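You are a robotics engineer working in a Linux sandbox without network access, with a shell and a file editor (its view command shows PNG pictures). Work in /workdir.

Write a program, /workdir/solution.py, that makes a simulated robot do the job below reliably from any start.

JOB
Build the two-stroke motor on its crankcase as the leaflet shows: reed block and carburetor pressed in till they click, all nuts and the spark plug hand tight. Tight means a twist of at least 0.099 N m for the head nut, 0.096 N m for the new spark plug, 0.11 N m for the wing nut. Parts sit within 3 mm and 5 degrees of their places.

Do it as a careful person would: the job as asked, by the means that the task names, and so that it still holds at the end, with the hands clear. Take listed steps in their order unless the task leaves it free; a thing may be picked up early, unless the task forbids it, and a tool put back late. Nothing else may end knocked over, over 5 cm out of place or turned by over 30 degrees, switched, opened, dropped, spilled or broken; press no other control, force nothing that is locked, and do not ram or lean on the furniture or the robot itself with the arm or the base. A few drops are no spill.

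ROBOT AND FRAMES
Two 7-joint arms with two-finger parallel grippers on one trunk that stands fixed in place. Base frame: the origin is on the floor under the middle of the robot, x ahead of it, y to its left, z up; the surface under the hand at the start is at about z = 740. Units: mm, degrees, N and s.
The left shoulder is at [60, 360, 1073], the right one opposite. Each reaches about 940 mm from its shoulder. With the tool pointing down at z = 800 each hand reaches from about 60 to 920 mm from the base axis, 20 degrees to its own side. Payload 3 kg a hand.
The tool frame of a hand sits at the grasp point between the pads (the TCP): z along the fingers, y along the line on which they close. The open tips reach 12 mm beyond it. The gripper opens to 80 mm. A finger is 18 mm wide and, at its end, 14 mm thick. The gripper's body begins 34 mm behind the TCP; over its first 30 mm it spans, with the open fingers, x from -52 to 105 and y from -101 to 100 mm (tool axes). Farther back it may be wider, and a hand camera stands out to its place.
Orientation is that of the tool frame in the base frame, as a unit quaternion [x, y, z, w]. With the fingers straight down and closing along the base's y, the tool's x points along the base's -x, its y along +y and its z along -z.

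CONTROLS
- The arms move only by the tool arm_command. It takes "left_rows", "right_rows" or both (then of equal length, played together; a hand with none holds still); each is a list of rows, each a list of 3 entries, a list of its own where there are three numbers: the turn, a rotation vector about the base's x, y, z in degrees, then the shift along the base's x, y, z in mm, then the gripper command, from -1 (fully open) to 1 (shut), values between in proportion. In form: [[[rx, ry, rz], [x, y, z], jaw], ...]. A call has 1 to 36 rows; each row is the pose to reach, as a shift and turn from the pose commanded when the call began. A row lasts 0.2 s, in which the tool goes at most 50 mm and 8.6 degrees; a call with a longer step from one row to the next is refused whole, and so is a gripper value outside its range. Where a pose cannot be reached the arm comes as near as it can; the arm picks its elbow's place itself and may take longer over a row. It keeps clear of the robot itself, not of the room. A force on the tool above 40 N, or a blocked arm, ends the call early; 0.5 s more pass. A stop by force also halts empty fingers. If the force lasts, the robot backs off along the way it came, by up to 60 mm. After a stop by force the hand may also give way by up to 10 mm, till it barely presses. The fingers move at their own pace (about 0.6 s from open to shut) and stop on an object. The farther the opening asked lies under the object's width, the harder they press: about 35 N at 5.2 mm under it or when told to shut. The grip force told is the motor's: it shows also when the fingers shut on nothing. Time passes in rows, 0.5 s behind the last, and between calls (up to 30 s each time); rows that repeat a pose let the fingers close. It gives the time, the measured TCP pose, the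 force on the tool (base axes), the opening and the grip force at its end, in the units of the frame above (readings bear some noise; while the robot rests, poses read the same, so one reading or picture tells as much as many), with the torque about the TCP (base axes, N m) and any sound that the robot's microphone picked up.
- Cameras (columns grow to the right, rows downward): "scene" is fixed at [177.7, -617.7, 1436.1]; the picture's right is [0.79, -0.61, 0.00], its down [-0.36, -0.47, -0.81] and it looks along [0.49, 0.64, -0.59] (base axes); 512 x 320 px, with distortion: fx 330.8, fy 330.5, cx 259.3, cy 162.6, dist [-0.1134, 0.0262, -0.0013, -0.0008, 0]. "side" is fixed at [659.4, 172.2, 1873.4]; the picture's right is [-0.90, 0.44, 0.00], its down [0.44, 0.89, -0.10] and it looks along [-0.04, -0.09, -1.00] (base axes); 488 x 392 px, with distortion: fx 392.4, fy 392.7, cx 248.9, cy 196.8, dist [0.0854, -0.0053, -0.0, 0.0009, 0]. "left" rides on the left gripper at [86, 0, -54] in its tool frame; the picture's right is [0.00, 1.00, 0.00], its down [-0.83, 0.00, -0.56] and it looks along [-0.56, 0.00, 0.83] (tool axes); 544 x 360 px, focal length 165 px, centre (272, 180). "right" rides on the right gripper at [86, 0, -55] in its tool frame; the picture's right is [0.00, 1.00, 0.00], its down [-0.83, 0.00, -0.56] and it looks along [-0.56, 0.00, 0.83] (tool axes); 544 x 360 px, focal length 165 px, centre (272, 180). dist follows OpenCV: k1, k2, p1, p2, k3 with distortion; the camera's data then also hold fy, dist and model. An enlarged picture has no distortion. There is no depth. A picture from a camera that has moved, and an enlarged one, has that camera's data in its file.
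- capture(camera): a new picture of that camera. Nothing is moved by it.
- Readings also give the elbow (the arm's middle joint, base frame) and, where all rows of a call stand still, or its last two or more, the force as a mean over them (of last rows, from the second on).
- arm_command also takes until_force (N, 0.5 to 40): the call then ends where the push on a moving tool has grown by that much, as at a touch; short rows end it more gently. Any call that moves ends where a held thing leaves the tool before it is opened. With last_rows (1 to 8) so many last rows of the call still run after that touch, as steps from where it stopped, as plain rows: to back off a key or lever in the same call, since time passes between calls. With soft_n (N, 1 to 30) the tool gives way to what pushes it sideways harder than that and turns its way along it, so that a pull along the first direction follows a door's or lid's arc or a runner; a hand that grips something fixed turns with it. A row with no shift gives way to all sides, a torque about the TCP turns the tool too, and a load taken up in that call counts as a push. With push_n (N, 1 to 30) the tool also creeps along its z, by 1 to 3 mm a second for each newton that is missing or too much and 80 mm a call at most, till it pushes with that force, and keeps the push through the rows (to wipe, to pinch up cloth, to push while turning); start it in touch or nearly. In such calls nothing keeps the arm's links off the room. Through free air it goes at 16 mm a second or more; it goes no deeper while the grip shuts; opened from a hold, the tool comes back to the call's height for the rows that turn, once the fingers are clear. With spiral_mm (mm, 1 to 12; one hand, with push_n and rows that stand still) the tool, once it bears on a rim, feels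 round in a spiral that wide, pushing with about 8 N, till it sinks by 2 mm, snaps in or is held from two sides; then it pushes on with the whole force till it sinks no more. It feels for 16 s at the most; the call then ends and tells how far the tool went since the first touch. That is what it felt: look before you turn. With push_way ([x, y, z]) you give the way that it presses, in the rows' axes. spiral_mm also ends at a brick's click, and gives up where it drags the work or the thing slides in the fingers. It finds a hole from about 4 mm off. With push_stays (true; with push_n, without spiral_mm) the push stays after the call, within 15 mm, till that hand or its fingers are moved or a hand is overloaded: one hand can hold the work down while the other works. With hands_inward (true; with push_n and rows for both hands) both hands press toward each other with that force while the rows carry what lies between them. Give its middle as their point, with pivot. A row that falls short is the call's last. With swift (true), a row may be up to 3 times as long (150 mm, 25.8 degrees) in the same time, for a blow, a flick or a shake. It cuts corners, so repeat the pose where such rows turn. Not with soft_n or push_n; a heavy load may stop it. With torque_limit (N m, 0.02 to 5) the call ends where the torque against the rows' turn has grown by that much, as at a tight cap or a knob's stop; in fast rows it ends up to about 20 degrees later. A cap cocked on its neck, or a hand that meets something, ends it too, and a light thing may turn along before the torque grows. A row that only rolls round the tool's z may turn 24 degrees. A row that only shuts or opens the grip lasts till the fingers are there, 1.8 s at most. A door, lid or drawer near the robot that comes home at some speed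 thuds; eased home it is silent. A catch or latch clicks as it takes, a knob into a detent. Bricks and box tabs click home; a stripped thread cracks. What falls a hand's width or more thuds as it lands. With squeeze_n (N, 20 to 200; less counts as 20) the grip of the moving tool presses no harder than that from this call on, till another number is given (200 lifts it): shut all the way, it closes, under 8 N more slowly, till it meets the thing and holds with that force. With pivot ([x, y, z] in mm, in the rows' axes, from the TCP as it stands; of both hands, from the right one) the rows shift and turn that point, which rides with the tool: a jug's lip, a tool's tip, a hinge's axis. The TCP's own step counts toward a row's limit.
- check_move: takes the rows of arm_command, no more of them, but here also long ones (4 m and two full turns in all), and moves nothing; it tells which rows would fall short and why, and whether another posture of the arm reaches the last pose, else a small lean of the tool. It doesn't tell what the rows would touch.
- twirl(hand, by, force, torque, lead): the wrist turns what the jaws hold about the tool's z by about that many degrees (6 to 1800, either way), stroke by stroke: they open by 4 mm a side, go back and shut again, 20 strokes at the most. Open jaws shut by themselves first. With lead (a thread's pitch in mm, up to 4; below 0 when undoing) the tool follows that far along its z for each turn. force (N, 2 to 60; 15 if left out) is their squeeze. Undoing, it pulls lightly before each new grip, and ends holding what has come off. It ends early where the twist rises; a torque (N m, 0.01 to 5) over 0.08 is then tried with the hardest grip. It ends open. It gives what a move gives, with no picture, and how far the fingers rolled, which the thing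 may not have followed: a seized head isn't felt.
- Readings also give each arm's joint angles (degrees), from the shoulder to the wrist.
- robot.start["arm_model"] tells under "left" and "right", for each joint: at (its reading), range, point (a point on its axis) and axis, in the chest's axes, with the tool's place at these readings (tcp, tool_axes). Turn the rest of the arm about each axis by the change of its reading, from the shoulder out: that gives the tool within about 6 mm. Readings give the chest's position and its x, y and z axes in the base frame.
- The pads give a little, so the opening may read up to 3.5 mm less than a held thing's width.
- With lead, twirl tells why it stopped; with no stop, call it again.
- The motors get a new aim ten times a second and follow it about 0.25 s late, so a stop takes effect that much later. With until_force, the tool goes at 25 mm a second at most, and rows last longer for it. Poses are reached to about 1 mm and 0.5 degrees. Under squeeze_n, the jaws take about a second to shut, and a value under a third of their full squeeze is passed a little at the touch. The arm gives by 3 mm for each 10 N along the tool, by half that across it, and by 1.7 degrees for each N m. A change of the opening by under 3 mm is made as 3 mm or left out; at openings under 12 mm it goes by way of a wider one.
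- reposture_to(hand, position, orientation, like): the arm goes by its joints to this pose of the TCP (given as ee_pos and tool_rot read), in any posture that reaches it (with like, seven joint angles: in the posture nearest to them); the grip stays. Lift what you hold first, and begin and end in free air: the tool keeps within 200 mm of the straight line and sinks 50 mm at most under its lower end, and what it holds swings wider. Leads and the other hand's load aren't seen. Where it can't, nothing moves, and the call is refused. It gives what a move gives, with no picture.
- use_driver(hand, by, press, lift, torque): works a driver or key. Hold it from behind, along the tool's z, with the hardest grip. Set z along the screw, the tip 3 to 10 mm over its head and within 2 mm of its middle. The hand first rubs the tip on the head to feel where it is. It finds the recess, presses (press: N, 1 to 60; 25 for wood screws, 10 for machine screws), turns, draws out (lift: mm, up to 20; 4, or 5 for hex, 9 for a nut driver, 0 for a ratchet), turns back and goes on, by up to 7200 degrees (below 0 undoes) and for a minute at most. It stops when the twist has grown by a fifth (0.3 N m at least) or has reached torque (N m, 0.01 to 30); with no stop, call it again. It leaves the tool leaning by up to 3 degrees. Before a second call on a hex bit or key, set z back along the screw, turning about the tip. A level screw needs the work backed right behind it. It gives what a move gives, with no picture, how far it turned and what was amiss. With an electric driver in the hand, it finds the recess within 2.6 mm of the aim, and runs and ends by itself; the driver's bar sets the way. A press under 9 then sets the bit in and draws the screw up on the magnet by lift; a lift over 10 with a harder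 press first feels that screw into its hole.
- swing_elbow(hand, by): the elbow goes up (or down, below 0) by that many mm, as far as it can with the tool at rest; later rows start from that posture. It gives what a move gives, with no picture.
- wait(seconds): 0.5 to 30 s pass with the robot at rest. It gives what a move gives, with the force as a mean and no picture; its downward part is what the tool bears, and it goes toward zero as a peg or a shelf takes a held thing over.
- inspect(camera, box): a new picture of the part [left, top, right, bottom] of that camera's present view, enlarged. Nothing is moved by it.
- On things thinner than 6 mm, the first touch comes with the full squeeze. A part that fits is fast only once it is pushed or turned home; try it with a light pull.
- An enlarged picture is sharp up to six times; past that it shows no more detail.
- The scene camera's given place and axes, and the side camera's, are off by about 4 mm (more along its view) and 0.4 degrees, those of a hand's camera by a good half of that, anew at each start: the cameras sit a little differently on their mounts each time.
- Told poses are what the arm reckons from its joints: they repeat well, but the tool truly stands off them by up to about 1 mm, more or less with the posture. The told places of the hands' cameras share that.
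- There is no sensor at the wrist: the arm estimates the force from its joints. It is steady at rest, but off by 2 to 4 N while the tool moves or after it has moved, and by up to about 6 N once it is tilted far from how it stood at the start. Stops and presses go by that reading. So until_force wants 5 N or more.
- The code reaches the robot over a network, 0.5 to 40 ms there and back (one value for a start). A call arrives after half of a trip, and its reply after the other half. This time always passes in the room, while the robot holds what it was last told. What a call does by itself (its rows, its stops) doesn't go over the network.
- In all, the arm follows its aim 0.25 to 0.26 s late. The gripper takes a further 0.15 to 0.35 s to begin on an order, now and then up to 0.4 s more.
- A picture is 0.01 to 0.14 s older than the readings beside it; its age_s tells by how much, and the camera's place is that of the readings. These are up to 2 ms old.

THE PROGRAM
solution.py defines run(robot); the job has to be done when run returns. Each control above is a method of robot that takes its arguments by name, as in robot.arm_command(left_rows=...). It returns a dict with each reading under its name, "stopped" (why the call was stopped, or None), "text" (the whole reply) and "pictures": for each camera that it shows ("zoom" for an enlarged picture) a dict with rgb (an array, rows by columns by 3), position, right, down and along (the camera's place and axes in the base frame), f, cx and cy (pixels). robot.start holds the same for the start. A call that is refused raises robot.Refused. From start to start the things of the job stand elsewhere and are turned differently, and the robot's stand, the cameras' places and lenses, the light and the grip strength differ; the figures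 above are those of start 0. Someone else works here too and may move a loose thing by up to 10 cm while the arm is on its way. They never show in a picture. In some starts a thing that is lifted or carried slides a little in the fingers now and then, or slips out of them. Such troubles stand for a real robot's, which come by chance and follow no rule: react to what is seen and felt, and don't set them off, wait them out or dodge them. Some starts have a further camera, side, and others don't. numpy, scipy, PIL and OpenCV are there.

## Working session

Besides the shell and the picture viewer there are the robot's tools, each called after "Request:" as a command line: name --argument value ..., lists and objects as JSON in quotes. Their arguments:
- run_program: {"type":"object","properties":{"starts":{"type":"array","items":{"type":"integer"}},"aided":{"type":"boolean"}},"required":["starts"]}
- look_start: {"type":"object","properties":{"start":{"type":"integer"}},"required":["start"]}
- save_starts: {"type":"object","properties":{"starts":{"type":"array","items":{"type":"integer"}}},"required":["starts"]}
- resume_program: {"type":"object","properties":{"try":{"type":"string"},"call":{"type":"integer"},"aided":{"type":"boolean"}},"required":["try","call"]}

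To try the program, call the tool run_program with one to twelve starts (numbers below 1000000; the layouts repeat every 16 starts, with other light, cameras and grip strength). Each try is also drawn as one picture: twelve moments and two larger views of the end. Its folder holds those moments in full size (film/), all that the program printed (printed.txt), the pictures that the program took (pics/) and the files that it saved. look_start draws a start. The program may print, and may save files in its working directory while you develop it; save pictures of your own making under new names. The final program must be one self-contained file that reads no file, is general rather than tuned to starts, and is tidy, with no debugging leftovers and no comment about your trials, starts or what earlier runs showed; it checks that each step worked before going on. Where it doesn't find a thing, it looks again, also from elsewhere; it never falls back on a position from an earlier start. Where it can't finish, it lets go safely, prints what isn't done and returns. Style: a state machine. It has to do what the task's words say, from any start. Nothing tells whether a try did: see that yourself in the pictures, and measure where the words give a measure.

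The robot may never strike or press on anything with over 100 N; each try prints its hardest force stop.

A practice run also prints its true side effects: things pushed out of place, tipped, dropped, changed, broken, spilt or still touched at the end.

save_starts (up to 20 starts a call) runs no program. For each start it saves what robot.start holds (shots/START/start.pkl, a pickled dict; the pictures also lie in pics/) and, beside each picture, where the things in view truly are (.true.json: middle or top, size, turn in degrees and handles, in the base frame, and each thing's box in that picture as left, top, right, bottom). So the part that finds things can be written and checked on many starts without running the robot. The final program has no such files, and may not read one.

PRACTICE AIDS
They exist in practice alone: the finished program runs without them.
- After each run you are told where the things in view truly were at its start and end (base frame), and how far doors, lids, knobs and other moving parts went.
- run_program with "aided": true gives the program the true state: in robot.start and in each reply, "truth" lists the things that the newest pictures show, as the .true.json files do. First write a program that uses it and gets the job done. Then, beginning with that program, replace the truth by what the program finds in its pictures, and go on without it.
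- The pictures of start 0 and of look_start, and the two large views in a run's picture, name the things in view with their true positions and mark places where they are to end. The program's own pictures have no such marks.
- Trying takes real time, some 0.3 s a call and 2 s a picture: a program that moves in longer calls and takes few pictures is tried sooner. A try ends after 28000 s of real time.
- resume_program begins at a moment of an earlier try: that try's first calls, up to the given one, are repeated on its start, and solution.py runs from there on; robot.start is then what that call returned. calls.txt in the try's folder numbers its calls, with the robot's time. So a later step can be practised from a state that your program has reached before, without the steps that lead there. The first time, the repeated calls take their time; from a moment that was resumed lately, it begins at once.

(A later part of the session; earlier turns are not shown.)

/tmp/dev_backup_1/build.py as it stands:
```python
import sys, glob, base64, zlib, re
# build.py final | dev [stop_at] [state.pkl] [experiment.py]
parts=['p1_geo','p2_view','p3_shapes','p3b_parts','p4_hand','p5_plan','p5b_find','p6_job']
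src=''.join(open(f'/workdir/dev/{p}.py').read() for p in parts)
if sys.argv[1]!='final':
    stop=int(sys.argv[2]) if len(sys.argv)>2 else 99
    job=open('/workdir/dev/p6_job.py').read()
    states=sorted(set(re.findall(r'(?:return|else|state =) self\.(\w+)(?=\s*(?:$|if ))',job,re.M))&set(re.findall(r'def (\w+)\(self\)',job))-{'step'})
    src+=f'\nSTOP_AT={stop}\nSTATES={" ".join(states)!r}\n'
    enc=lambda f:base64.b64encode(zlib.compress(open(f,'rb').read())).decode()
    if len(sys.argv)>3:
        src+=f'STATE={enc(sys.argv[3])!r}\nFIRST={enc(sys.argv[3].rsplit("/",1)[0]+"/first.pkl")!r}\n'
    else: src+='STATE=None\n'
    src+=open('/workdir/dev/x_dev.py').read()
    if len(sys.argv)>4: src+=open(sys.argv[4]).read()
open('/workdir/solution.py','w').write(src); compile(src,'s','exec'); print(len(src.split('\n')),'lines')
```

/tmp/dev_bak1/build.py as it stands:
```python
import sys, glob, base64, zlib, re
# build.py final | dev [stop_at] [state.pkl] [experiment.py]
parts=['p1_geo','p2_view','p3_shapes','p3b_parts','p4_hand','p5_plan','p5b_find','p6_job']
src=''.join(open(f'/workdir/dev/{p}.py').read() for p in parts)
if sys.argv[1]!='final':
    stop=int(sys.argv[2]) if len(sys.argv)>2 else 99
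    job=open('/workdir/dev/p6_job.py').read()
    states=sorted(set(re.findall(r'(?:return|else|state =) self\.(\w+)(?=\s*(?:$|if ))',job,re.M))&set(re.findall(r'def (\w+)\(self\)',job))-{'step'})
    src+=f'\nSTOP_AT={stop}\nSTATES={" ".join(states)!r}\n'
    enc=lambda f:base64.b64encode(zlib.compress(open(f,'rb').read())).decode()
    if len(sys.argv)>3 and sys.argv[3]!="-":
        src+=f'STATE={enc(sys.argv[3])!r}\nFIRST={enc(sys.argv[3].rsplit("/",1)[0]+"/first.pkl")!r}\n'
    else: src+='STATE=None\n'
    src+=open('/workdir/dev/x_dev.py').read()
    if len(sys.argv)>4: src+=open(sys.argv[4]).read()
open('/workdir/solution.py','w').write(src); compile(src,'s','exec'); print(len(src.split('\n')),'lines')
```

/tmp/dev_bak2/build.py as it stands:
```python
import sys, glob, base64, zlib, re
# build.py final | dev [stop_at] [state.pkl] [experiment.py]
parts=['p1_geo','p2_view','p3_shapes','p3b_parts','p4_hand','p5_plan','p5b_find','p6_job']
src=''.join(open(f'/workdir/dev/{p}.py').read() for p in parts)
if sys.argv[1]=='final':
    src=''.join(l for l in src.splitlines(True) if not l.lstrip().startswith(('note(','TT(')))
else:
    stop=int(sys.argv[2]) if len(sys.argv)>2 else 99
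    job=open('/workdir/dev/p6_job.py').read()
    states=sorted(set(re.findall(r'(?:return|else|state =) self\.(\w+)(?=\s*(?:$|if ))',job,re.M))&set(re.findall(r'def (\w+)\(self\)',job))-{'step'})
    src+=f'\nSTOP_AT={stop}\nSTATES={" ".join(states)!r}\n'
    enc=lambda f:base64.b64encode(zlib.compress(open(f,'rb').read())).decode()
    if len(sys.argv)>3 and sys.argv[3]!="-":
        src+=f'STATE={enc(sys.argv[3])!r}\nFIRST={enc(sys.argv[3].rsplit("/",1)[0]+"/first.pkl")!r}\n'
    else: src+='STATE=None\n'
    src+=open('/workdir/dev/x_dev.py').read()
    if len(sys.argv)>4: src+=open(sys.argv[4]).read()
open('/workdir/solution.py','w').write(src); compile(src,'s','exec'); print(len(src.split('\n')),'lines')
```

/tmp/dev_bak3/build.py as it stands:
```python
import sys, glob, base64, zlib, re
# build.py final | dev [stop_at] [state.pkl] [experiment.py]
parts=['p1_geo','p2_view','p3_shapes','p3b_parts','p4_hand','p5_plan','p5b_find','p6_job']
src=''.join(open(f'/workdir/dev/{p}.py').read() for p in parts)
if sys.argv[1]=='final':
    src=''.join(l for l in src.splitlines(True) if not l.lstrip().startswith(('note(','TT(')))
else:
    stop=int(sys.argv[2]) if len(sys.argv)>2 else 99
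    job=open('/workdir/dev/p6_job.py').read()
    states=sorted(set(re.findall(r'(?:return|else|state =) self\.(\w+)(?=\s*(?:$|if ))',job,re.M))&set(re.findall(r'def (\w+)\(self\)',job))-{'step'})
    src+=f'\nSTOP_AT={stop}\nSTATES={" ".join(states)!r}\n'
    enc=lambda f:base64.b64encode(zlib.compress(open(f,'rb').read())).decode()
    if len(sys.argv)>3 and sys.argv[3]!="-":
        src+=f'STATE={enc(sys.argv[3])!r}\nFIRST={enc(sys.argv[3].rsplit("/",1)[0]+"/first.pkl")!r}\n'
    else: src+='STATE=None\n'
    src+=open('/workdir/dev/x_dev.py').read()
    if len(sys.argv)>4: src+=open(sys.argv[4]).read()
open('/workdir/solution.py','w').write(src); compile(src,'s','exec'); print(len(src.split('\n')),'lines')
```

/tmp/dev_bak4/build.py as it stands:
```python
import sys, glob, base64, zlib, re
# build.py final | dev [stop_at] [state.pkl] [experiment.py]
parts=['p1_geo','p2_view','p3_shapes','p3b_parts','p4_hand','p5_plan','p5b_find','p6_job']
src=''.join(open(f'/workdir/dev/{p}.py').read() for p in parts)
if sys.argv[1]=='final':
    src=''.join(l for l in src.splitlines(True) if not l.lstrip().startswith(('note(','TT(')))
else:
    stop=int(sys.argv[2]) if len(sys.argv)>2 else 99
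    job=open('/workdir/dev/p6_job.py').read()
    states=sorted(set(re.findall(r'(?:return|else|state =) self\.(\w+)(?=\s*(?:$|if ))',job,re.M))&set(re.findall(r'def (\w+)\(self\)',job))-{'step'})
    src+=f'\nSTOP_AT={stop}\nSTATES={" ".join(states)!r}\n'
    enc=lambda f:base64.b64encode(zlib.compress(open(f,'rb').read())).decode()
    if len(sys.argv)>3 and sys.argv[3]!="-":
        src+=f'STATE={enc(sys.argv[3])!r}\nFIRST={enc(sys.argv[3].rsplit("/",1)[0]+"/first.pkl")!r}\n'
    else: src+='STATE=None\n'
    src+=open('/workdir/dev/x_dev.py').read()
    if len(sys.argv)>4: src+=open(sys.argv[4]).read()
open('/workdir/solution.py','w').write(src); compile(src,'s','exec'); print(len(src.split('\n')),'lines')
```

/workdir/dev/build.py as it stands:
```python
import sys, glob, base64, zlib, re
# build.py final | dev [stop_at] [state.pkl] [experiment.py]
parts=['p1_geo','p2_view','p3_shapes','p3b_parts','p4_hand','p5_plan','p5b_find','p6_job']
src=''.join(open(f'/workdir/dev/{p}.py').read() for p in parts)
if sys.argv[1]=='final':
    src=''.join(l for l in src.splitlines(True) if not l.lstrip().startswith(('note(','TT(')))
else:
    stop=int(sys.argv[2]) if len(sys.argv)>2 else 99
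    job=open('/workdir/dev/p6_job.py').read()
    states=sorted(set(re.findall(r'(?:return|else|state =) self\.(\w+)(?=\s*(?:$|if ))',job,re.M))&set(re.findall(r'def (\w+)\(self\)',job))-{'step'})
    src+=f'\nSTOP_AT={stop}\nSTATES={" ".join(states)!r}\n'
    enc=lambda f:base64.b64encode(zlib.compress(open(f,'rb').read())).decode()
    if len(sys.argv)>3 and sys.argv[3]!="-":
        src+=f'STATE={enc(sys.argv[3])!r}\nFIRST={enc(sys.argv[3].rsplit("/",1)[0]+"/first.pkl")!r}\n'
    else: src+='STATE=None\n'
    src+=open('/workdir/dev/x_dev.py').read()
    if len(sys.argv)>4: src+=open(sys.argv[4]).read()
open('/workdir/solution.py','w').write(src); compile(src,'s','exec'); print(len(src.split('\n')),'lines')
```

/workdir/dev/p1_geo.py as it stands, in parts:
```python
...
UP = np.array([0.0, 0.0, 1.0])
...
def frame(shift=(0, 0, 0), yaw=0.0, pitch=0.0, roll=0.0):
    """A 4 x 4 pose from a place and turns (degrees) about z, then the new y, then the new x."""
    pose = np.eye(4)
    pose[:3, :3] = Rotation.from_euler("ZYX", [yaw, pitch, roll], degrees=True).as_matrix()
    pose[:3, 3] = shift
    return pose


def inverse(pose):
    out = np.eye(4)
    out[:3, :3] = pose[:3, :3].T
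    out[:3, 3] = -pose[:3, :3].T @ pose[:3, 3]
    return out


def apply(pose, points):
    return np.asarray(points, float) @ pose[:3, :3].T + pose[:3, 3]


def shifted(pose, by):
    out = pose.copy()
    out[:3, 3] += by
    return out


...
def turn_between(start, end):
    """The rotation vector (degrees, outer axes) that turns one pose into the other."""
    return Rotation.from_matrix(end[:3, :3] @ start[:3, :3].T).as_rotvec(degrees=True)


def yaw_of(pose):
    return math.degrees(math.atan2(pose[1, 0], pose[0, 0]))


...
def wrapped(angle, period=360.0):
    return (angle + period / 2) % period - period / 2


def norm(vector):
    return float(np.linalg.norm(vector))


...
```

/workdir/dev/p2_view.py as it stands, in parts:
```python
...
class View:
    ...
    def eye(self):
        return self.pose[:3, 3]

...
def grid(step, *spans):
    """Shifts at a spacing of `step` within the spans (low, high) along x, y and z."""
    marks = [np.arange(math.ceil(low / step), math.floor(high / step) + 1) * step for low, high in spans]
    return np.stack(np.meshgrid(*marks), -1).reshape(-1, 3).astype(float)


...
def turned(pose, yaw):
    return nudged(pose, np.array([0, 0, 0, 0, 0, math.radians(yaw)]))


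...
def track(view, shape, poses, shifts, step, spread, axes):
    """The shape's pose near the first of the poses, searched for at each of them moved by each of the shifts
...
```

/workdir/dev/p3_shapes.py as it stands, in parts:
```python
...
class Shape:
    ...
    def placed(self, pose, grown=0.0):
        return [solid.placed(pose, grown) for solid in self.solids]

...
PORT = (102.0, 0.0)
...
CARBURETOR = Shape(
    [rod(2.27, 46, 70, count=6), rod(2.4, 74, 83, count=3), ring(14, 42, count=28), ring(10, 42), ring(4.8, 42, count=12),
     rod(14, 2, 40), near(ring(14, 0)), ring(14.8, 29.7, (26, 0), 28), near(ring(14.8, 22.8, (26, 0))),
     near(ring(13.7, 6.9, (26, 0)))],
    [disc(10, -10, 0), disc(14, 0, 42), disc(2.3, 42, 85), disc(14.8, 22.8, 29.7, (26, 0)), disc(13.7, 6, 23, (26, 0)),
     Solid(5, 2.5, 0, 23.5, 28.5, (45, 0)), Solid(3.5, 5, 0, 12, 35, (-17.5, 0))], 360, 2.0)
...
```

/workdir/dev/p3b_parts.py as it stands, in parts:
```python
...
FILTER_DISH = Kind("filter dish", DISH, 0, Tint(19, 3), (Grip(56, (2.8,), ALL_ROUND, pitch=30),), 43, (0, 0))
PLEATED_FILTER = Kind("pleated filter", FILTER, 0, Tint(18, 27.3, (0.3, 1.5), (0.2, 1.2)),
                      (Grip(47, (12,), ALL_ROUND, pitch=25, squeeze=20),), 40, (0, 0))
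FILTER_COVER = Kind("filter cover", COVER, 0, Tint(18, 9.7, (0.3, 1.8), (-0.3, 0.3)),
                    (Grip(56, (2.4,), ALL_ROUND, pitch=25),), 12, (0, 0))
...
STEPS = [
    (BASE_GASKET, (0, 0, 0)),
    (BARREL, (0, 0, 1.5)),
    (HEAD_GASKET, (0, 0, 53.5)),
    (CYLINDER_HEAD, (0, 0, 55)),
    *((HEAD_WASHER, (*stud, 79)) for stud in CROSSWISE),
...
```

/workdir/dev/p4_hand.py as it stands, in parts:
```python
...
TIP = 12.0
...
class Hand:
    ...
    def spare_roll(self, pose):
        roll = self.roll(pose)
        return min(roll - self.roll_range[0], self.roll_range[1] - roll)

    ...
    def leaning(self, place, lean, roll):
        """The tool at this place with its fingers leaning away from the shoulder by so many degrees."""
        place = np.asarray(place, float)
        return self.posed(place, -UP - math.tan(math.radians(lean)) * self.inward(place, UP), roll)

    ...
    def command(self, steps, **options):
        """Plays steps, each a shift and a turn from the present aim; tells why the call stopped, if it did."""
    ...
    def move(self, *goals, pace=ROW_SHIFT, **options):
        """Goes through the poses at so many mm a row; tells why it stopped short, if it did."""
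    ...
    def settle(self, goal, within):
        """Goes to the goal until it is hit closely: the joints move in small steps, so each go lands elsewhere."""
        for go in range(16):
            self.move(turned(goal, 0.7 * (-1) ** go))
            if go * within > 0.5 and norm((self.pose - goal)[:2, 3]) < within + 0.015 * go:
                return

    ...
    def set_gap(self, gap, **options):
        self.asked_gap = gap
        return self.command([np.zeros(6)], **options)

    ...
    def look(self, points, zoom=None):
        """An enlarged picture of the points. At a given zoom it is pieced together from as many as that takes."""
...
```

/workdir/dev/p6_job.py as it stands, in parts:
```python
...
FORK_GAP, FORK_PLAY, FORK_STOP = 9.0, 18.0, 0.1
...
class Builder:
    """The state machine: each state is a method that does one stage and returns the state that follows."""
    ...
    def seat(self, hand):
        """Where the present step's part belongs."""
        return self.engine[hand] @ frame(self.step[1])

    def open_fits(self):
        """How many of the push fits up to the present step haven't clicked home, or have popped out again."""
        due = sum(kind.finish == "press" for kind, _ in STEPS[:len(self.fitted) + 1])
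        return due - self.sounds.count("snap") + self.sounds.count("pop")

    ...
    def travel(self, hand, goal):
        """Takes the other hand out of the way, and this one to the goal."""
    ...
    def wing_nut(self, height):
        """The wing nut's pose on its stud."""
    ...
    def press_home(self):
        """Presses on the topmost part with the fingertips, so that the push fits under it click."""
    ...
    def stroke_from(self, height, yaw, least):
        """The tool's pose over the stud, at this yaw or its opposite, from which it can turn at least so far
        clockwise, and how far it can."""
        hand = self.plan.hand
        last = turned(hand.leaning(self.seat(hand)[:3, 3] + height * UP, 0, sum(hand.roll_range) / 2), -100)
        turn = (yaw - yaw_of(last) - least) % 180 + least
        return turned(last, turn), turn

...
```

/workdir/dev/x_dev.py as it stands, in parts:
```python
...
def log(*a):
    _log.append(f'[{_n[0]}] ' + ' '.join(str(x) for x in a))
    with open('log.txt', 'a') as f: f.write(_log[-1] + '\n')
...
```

```bash
cd /workdir; cat > dev/e15.py <<'E'

STEPS[:]=STEPS[13:]+STEPS[:13]
def roll_by(hand,turn,step,**options):
    axis=hand.pose[:3,2]; count=math.ceil(abs(turn)/step)
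    return hand.command([np.r_[0,0,0,math.radians(turn*k/count)*axis] for k in range(1,count+1)],**options)
def carb_turn(self):
    hand=self.plan.hand; seat=self.engine[hand]@frame((*PORT,21))
    goal=min((hand.leaning(seat[:3,3]+125*UP,0,r) for r in range(-170,100,10)),key=lambda p:-(p[:3,0]@seat[:3,0])+(hand.spare_roll(p)<15)*9)
    hand.asked_gap=80; self.travel(hand,goal)
    view=hand.look(apply(seat,[(x,y,z) for x in (5,52) for y in (-22,22) for z in (5,32)]))
    view.blockers+=[s.placed(self.engine[hand]) for t in self.fitted if t.kind in (FILTER_DISH,FILTER_COVER,PLEATED_FILTER) for s in t.solids]
    pose,clear=track(view,CARBURETOR,[turned(seat,y) for y in (0,*range(-30,12,3))],grid(1,(0,0),(0,0),(-1,2)),1.0,np.array([0.1,0.1,1,0.1,0.1,10]),np.eye(4))
    log('CARB',round(wrapped(yaw_of(pose)-yaw_of(seat)),1),(pose-seat)[:3,3],round(clear,2))
def fork(self,T,most):
    hand,nut=self.plan.hand,self.plan.thing; h=max(0,self.thread_left)
    start,_=self.stroke_from(h+11+TIP,yaw_of(nut.pose),FORK_PLAY+most+10)
    if norm(turn_between(start,hand.pose))>40:
        self.travel(hand,shifted(start,12*UP)); nut.pose=self.wing_nut(h)
        start=turned(start,wrapped(yaw_of(nut.pose)-yaw_of(start),180))
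    else: hand.move(shifted(start,12*UP))
    start[:2,3]=nut.pose[:2,3]
    hand.move(start,pace=3,until_force=6); hand.settle(start,0.3)
    p0=hand.pose; n=len(self.sounds)
    stop=roll_by(hand,FORK_PLAY+most,2.5,torque_limit=T)
    r=hand.reading; p1=hand.pose; s=hand.side
    info=(round(wrapped(yaw_of(p0)-yaw_of(p1)),1),'drift',(inverse(p0)@p1)[:3,3],'off',(inverse(p0)@nut.pose)[:2,3],'ff',r[s+'_finger_force'],'gap',hand.gap,'F',r[s+'_wrist_force'],str(stop)[:110])
    roll_by(hand,-14,7); hand.move(shifted(hand.aim,12*UP),pace=6)
    before,nut.pose=nut.pose,self.wing_nut(h)
    d=(yaw_of(before)-yaw_of(nut.pose)+40)%180-40; self.total+=d; self.thread_left-=d/450
    log('FORK T',T,'turned',round(d,1),'total',round(self.total),self.sounds[n:],'rolled',*info)
    return stop,d,self.sounds[n:]
def tighten(self):
    hand=self.plan.hand; self.total=(5-self.thread_left)*450; log('DOWN',self.total,self.sounds)
    n=0
    for T in (0.16,0.22,0.28,0.34,0.42,0.5):
        while n<13:
            n+=1; stop,d,snd=fork(self,T,55 if T<0.2 else 36)
            if self.open_fits()>0:
                keep=self.plan.hand; self.press_home(); self.plan.hand=hand=keep; carb_turn(self); hand.set_gap(FORK_GAP,squeeze_n=200)
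            if stop and 'left the tool' not in stop: break
    carb_turn(self); log('SOUNDS',self.sounds)
    return None
Builder.tighten=tighten
FORK_STOP=0.2
E
python dev/build.py dev 99 - dev/e15.py
```

```text
2140 lines
```

Request:
run_program --starts '[112,114,115,119,120,122,123,126]' --aided true

```text
start 112: the program ran to its end; ended at 646 s after 388 calls; force stops 0; side effects: none; picture: runs/066_start112/film.png
truly, at the start (base frame, mm): base gasket middle [676.0, 365.0, 761.0], turned -98.0 degrees; finned cylinder middle [785.0, 240.0, 766.0], turned -101.0 degrees; head gasket middle [659.0, 246.0, 761.0], turned -98.0 degrees; cylinder head middle [776.0, 393.0, 754.0], turned -99.0 degrees; head washer middle [607.0, 390.0, 760.0], turned -98.0 degrees; head washer middle [599.0, 340.0, 760.0], turned -98.0 degrees; head washer middle [592.0, 291.0, 760.0], turned -98.0 degrees; head washer middle [585.0, 241.0, 760.0], turned -98.0 degrees; filter dish middle [754.0, -153.0, 745.0], turned -104.0 degrees; pleated filter middle [804.0, -238.0, 754.0], turned -108.0 degrees; filter cover middle [721.0, -350.0, 745.0], turned -101.0 degrees; head nut middle [603.0, -137.0, 746.0], turned -53.0 degrees; head nut middle [674.0, -187.0, 746.0], turned -42.0 degrees; head nut middle [648.0, -97.0, 746.0], turned -31.0 degrees; head nut middle [614.0, -288.0, 746.0], turned -33.0 degrees; new spark plug middle [929.0, -164.0, 789.0], turned -106.0 degrees
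truly, at the end (base frame, mm): base gasket middle [676.0, 365.0, 761.0], turned -98.0 degrees; finned cylinder middle [785.0, 240.0, 766.0], turned -101.0 degrees; head gasket middle [659.0, 246.0, 761.0], turned -98.0 degrees; cylinder head middle [776.0, 393.0, 754.0], turned -99.0 degrees; head washer middle [607.0, 390.0, 760.0], turned -98.0 degrees; head washer middle [599.0, 340.0, 760.0], turned -98.0 degrees; head washer middle [592.0, 291.0, 760.0], turned -98.0 degrees; head washer middle [585.0, 241.0, 760.0], turned -98.0 degrees; filter dish middle [735.0, -21.0, 889.0], turned -138.0 degrees; pleated filter middle [736.0, -21.0, 900.0], turned -96.0 degrees; filter cover middle [735.0, -22.0, 912.0], turned -1.0 degrees; head nut middle [603.0, -137.0, 746.0], turned -53.0 degrees; head nut middle [674.0, -187.0, 746.0], turned -42.0 degrees; head nut middle [648.0, -97.0, 746.0], turned -31.0 degrees; head nut middle [614.0, -288.0, 746.0], turned -33.0 degrees; new spark plug middle [928.0, -164.0, 789.0], turned -106.0 degrees

start 114: the program ran to its end; ended at 739 s after 463 calls; force stops 0; side effects: none; picture: runs/066_start114/film.png
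truly, at the start (base frame, mm): base gasket middle [671.0, 407.0, 761.0], turned -91.0 degrees; finned cylinder middle [849.0, 174.0, 766.0], turned -81.0 degrees; head gasket middle [670.0, 287.0, 761.0], turned -91.0 degrees; cylinder head middle [837.0, 307.0, 754.0], turned -114.0 degrees; head washer middle [599.0, 423.0, 760.0], turned -91.0 degrees; head washer middle [598.0, 373.0, 760.0], turned -91.0 degrees; head washer middle [598.0, 323.0, 760.0], turned -91.0 degrees; head washer middle [598.0, 273.0, 760.0], turned -91.0 degrees; filter dish middle [726.0, -142.0, 745.0], turned -101.0 degrees; pleated filter middle [768.0, -219.0, 754.0], turned -87.0 degrees; filter cover middle [736.0, -332.0, 745.0], turned -97.0 degrees; head nut middle [568.0, -81.0, 746.0], turned -113.0 degrees; head nut middle [587.0, -146.0, 746.0], turned -86.0 degrees; head nut middle [652.0, -202.0, 746.0], turned -27.0 degrees; head nut middle [631.0, -304.0, 746.0], turned -61.0 degrees; new spark plug middle [936.0, -177.0, 789.0], turned -124.0 degrees
truly, at the end (base frame, mm): base gasket middle [671.0, 407.0, 761.0], turned -91.0 degrees; finned cylinder middle [849.0, 174.0, 766.0], turned -81.0 degrees; head gasket middle [670.0, 287.0, 761.0], turned -91.0 degrees; cylinder head middle [837.0, 307.0, 754.0], turned -114.0 degrees; head washer middle [599.0, 423.0, 760.0], turned -91.0 degrees; head washer middle [598.0, 373.0, 760.0], turned -91.0 degrees; head washer middle [598.0, 323.0, 760.0], turned -91.0 degrees; head washer middle [598.0, 273.0, 760.0], turned -91.0 degrees; filter dish middle [736.0, -22.0, 888.0], turned -148.0 degrees; pleated filter middle [736.0, -22.0, 900.0], turned -78.0 degrees; filter cover middle [735.0, -22.0, 912.0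], turned -29.0 degrees; head nut middle [568.0, -81.0, 746.0], turned -113.0 degrees; head nut middle [587.0, -146.0, 746.0], turned -86.0 degrees; head nut middle [652.0, -202.0, 746.0], turned -27.0 degrees; head nut middle [631.0, -304.0, 746.0], turned -61.0 degrees; new spark plug middle [936.0, -177.0, 789.0], turned -124.0 degrees
[64] reed block: it doesn't find its way in
[75] reed block: it doesn't find its way in
[128] filter dish: it isn't between the fingers

start 115: the program ran to its end; ended at 585 s after 382 calls; force stops 1, the hardest at 40 N; side effects: none; picture: runs/066_start115/film.png
truly, at the start (base frame, mm): base gasket middle [692.0, 395.0, 761.0], turned -88.0 degrees; finned cylinder middle [800.0, 250.0, 766.0], turned -72.0 degrees; head gasket middle [696.0, 275.0, 761.0], turned -88.0 degrees; cylinder head middle [802.0, 382.0, 754.0], turned -129.0 degrees; head washer middle [620.0, 407.0, 760.0], turned -88.0 degrees; head washer middle [621.0, 357.0, 760.0], turned -88.0 degrees; head washer middle [623.0, 307.0, 760.0], turned -88.0 degrees; head washer middle [625.0, 257.0, 760.0], turned -88.0 degrees; filter dish middle [739.0, -141.0, 745.0], turned -73.0 degrees; pleated filter middle [740.0, -252.0, 754.0], turned -102.0 degrees; filter cover middle [719.0, -332.0, 745.0], turned -85.0 degrees; head nut middle [563.0, -111.0, 746.0], turned -99.0 degrees; head nut middle [578.0, -179.0, 746.0], turned -60.0 degrees; head nut middle [667.0, -228.0, 746.0], turned -50.0 degrees; head nut middle [602.0, -250.0, 746.0], turned -34.0 degrees; new spark plug middle [885.0, -161.0, 789.0], turned -98.0 degrees
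truly, at the end (base frame, mm): base gasket middle [692.0, 395.0, 761.0], turned -88.0 degrees; finned cylinder middle [800.0, 250.0, 766.0], turned -72.0 degrees; head gasket middle [696.0, 275.0, 761.0], turned -88.0 degrees; cylinder head middle [802.0, 382.0, 754.0], turned -129.0 degrees; head washer middle [623.0, 307.0, 760.0], turned -88.0 degrees; filter dish middle [735.0, -22.0, 889.0], turned -92.0 degrees; pleated filter middle [735.0, -22.0, 900.0], turned -94.0 degrees; filter cover middle [735.0, -22.0, 912.0], turned -62.0 degrees; head nut middle [563.0, -111.0, 746.0], turned -99.0 degrees; head nut middle [578.0, -179.0, 746.0], turned -60.0 degrees; head nut middle [667.0, -228.0, 746.0], turned -50.0 degrees; head nut middle [602.0, -250.0, 746.0], turned -34.0 degrees; new spark plug middle [885.0, -161.0, 789.0], turned -99.0 degrees; reed block middle [735.0, -22.0, 821.0], turned -92.0 degrees; small carburetor middle [735.0, -36.0, 879.0], turned -90.0 degrees; wing nut middle [735.0, -22.0, 926.0], turned 20.0 degrees

start 119: the program ran to its end; ended at 650 s after 410 calls; force stops 0; side effects: none; picture: runs/066_start119/film.png
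truly, at the start (base frame, mm): base gasket middle [655.0, 407.0, 761.0], turned -77.0 degrees; finned cylinder middle [816.0, 241.0, 766.0], turned -103.0 degrees; head gasket middle [682.0, 290.0, 761.0], turned -77.0 degrees; cylinder head middle [844.0, 400.0, 754.0], turned -117.0 degrees; head washer middle [582.0, 405.0, 760.0], turned -77.0 degrees; head washer middle [593.0, 357.0, 760.0], turned -77.0 degrees; head washer middle [604.0, 308.0, 760.0], turned -77.0 degrees; head washer middle [616.0, 259.0, 760.0], turned -77.0 degrees; filter dish middle [849.0, -83.0, 745.0], turned -81.0 degrees; pleated filter middle [740.0, -201.0, 754.0], turned -73.0 degrees; filter cover middle [743.0, -376.0, 745.0], turned -80.0 degrees; head nut middle [621.0, -161.0, 746.0], turned -63.0 degrees; head nut middle [610.0, -213.0, 746.0], turned -86.0 degrees; head nut middle [701.0, -109.0, 746.0], turned -49.0 degrees; head nut middle [652.0, -283.0, 746.0], turned -65.0 degrees; new spark plug middle [879.0, -197.0, 789.0], turned -100.0 degrees
truly, at the end (base frame, mm): base gasket middle [655.0, 407.0, 761.0], turned -77.0 degrees; finned cylinder middle [816.0, 241.0, 766.0], turned -103.0 degrees; head gasket middle [682.0, 290.0, 761.0], turned -77.0 degrees; cylinder head middle [844.0, 400.0, 754.0], turned -117.0 degrees; head washer middle [582.0, 405.0, 760.0], turned -77.0 degrees; head washer middle [593.0, 357.0, 760.0], turned -77.0 degrees; head washer middle [604.0, 308.0, 760.0], turned -77.0 degrees; head washer middle [616.0, 259.0, 760.0], turned -77.0 degrees; filter dish middle [735.0, -22.0, 889.0], turned -163.0 degrees; pleated filter middle [736.0, -21.0, 900.0], turned -68.0 degrees; filter cover middle [736.0, -22.0, 912.0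], turned -56.0 degrees; head nut middle [621.0, -161.0, 746.0], turned -63.0 degrees; head nut middle [610.0, -213.0, 746.0], turned -86.0 degrees; head nut middle [535.0, 1.0, 746.0], turned -90.0 degrees; head nut middle [652.0, -283.0, 746.0], turned -65.0 degrees; new spark plug middle [879.0, -197.0, 789.0], turned -100.0 degrees

start 120: the program ran to its end; ended at 642 s after 406 calls; force stops 0; side effects: none; picture: runs/066_start120/film.png
truly, at the start (base frame, mm): base gasket middle [695.0, 378.0, 761.0], turned -96.0 degrees; finned cylinder middle [825.0, 205.0, 766.0], turned -62.0 degrees; head gasket middle [684.0, 259.0, 761.0], turned -96.0 degrees; cylinder head middle [830.0, 391.0, 754.0], turned -116.0 degrees; head washer middle [625.0, 400.0, 760.0], turned -96.0 degrees; head washer middle [620.0, 350.0, 760.0], turned -96.0 degrees; head washer middle [615.0, 301.0, 760.0], turned -96.0 degrees; head washer middle [611.0, 251.0, 760.0], turned -96.0 degrees; filter dish middle [747.0, -147.0, 745.0], turned -92.0 degrees; pleated filter middle [717.0, -242.0, 754.0], turned -104.0 degrees; filter cover middle [744.0, -323.0, 745.0], turned -83.0 degrees; head nut middle [604.0, -142.0, 746.0], turned -97.0 degrees; head nut middle [610.0, -200.0, 746.0], turned -70.0 degrees; head nut middle [648.0, -104.0, 746.0], turned -42.0 degrees; head nut middle [575.0, -262.0, 746.0], turned -39.0 degrees; new spark plug middle [827.0, -198.0, 789.0], turned -78.0 degrees
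truly, at the end (base frame, mm): base gasket middle [695.0, 378.0, 761.0], turned -96.0 degrees; finned cylinder middle [825.0, 205.0, 766.0], turned -62.0 degrees; head gasket middle [684.0, 259.0, 761.0], turned -96.0 degrees; cylinder head middle [830.0, 391.0, 754.0], turned -116.0 degrees; head washer middle [625.0, 400.0, 760.0], turned -96.0 degrees; head washer middle [620.0, 350.0, 760.0], turned -96.0 degrees; head washer middle [615.0, 301.0, 760.0], turned -96.0 degrees; head washer middle [611.0, 251.0, 760.0], turned -96.0 degrees; filter dish middle [735.0, -22.0, 889.0], turned -38.0 degrees; pleated filter middle [735.0, -21.0, 900.0], turned -96.0 degrees; filter cover middle [735.0, -21.0, 912.0], turned -62.0 degrees; head nut middle [604.0, -142.0, 746.0], turned -97.0 degrees; head nut middle [610.0, -200.0, 746.0], turned -70.0 degrees; head nut middle [648.0, -104.0, 746.0], turned -42.0 degrees; head nut middle [575.0, -262.0, 746.0], turned -39.0 degrees; new spark plug middle [830.0, -198.0, 789.0], turned -81.0 degrees
[64] reed block: the arm fell short

start 122: the program ran to its end; ended at 598 s after 376 calls; force stops 0; side effects: none; picture: runs/066_start122/film.png
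truly, at the start (base frame, mm): base gasket middle [699.0, 394.0, 761.0], turned -95.0 degrees; finned cylinder middle [820.0, 229.0, 766.0], turned -79.0 degrees; head gasket middle [689.0, 275.0, 761.0], turned -95.0 degrees; cylinder head middle [811.0, 385.0, 754.0], turned -108.0 degrees; head washer middle [629.0, 415.0, 760.0], turned -95.0 degrees; head washer middle [624.0, 365.0, 760.0], turned -95.0 degrees; head washer middle [620.0, 316.0, 760.0], turned -95.0 degrees; head washer middle [616.0, 266.0, 760.0], turned -95.0 degrees; filter dish middle [738.0, -151.0, 745.0], turned -93.0 degrees; pleated filter middle [731.0, -244.0, 754.0], turned -82.0 degrees; filter cover middle [743.0, -357.0, 745.0], turned -59.0 degrees; head nut middle [549.0, -47.0, 746.0], turned -99.0 degrees; head nut middle [579.0, -126.0, 746.0], turned -87.0 degrees; head nut middle [650.0, -198.0, 746.0], turned -33.0 degrees; head nut middle [626.0, -251.0, 746.0], turned -38.0 degrees; new spark plug middle [871.0, -139.0, 789.0], turned -93.0 degrees
truly, at the end (base frame, mm): base gasket middle [699.0, 394.0, 761.0], turned -95.0 degrees; finned cylinder middle [820.0, 229.0, 766.0], turned -79.0 degrees; head gasket middle [689.0, 275.0, 761.0], turned -95.0 degrees; cylinder head middle [811.0, 385.0, 754.0], turned -108.0 degrees; filter dish middle [735.0, -22.0, 889.0], turned -115.0 degrees; pleated filter middle [736.0, -21.0, 900.0], turned -76.0 degrees; filter cover middle [735.0, -21.0, 912.0], turned -39.0 degrees; head nut middle [549.0, -47.0, 746.0], turned -99.0 degrees; head nut middle [579.0, -126.0, 746.0], turned -87.0 degrees; head nut middle [650.0, -198.0, 746.0], turned -33.0 degrees; head nut middle [626.0, -251.0, 746.0], turned -38.0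 degrees; new spark plug middle [870.0, -139.0, 789.0], turned -93.0 degrees; reed block middle [735.0, -22.0, 821.0], turned 87.0 degrees; small carburetor middle [735.0, -36.0, 879.0], turned -92.0 degrees; wing nut middle [735.0, -22.0, 926.0], turned 17.0 degrees; parts block middle [867.0, -217.0, 753.0], turned -92.0 degrees

start 123: the program ran to its end; ended at 34 s after 16 calls; force stops 0; side effects: none; picture: runs/066_start123/film.png
truly, at the start (base frame, mm): base gasket middle [687.0, 360.0, 761.0], turned -76.0 degrees; finned cylinder middle [859.0, 227.0, 766.0], turned -85.0 degrees; head gasket middle [716.0, 244.0, 761.0], turned -76.0 degrees; cylinder head middle [848.0, 410.0, 754.0], turned -58.0 degrees; head washer middle [613.0, 357.0, 760.0], turned -76.0 degrees; head washer middle [625.0, 309.0, 760.0], turned -76.0 degrees; head washer middle [638.0, 260.0, 760.0], turned -76.0 degrees; head washer middle [650.0, 212.0, 760.0], turned -76.0 degrees; filter dish middle [743.0, -148.0, 745.0], turned -61.0 degrees; pleated filter middle [744.0, -230.0, 754.0], turned -92.0 degrees; filter cover middle [746.0, -328.0, 745.0], turned -89.0 degrees; head nut middle [574.0, -71.0, 746.0], turned -59.0 degrees; head nut middle [656.0, -172.0, 746.0], turned -62.0 degrees; head nut middle [690.0, -231.0, 746.0], turned -82.0 degrees; head nut middle [588.0, -231.0, 746.0], turned -53.0 degrees; new spark plug middle [896.0, -179.0, 789.0], turned -113.0 degrees
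truly, at the end (base frame, mm): base gasket middle [687.0, 360.0, 761.0], turned -76.0 degrees; finned cylinder middle [859.0, 227.0, 766.0], turned -85.0 degrees; head gasket middle [716.0, 244.0, 761.0], turned -76.0 degrees; cylinder head middle [848.0, 410.0, 754.0], turned -58.0 degrees; head washer middle [613.0, 357.0, 760.0], turned -76.0 degrees; head washer middle [625.0, 309.0, 760.0], turned -76.0 degrees; head washer middle [638.0, 260.0, 760.0], turned -76.0 degrees; head washer middle [650.0, 212.0, 760.0], turned -76.0 degrees; filter dish middle [743.0, -148.0, 745.0], turned -61.0 degrees; pleated filter middle [744.0, -230.0, 754.0], turned -92.0 degrees; filter cover middle [746.0, -328.0, 745.0], turned -89.0 degrees; head nut middle [574.0, -71.0, 746.0], turned -59.0 degrees; head nut middle [656.0, -172.0, 746.0], turned -62.0 degrees; head nut middle [690.0, -231.0, 746.0], turned -82.0 degrees; head nut middle [588.0, -231.0, 746.0], turned -53.0 degrees; new spark plug middle [896.0, -179.0, 789.0], turned -113.0 degrees
[13] reed block: the crankcase isn't where it seemed to be
[13] Not done: reed block, carburetor, filter dish, pleated filter, filter cover, wing nut, base gasket, cylinder, head gasket, cylinder head, washer, washer, washer, washer, head nut, head nut, head nut, head nut, spark plug

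start 126: the program ran to its end; ended at 616 s after 402 calls; force stops 0; side effects: none; picture: runs/066_start126/film.png
truly, at the start (base frame, mm): base gasket middle [721.0, 413.0, 761.0], turned -98.0 degrees; finned cylinder middle [836.0, 249.0, 766.0], turned -66.0 degrees; head gasket middle [704.0, 294.0, 761.0], turned -98.0 degrees; cylinder head middle [850.0, 363.0, 754.0], turned -78.0 degrees; head washer middle [652.0, 438.0, 760.0], turned -98.0 degrees; head washer middle [645.0, 389.0, 760.0], turned -98.0 degrees; head washer middle [638.0, 339.0, 760.0], turned -98.0 degrees; head washer middle [631.0, 290.0, 760.0], turned -98.0 degrees; filter dish middle [722.0, -122.0, 745.0], turned -95.0 degrees; pleated filter middle [726.0, -239.0, 754.0], turned -109.0 degrees; filter cover middle [740.0, -342.0, 745.0], turned -123.0 degrees; head nut middle [608.0, -102.0, 746.0], turned -83.0 degrees; head nut middle [666.0, -150.0, 746.0], turned -41.0 degrees; head nut middle [631.0, -226.0, 746.0], turned -47.0 degrees; head nut middle [665.0, -286.0, 746.0], turned -68.0 degrees; new spark plug middle [867.0, -132.0, 789.0], turned -95.0 degrees
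truly, at the end (base frame, mm): base gasket middle [721.0, 413.0, 761.0], turned -98.0 degrees; finned cylinder middle [836.0, 249.0, 766.0], turned -66.0 degrees; head gasket middle [704.0, 294.0, 761.0], turned -98.0 degrees; cylinder head middle [850.0, 363.0, 754.0], turned -78.0 degrees; head washer middle [652.0, 438.0, 760.0], turned -98.0 degrees; head washer middle [645.0, 389.0, 760.0], turned -98.0 degrees; head washer middle [638.0, 339.0, 760.0], turned -98.0 degrees; head washer middle [631.0, 290.0, 760.0], turned -98.0 degrees; filter dish middle [735.0, -22.0, 889.0], turned -112.0 degrees; pleated filter middle [735.0, -22.0, 900.0], turned -101.0 degrees; filter cover middle [735.0, -23.0, 912.0], turned -27.0 degrees; head nut middle [608.0, -102.0, 746.0], turned -83.0 degrees; head nut middle [666.0, -150.0, 746.0], turned -41.0 degrees; head nut middle [631.0, -226.0, 746.0], turned -47.0 degrees; head nut middle [665.0, -286.0, 746.0], turned -68.0 degrees; new spark plug middle [867.0, -132.0, 789.0], turned -95.0 degrees
[192] wing nut: stopped in row 4 (right hand): the force on the tool changed by as much as was asked; the commanded pose now lies on the row's line, as far along as the tool got
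```

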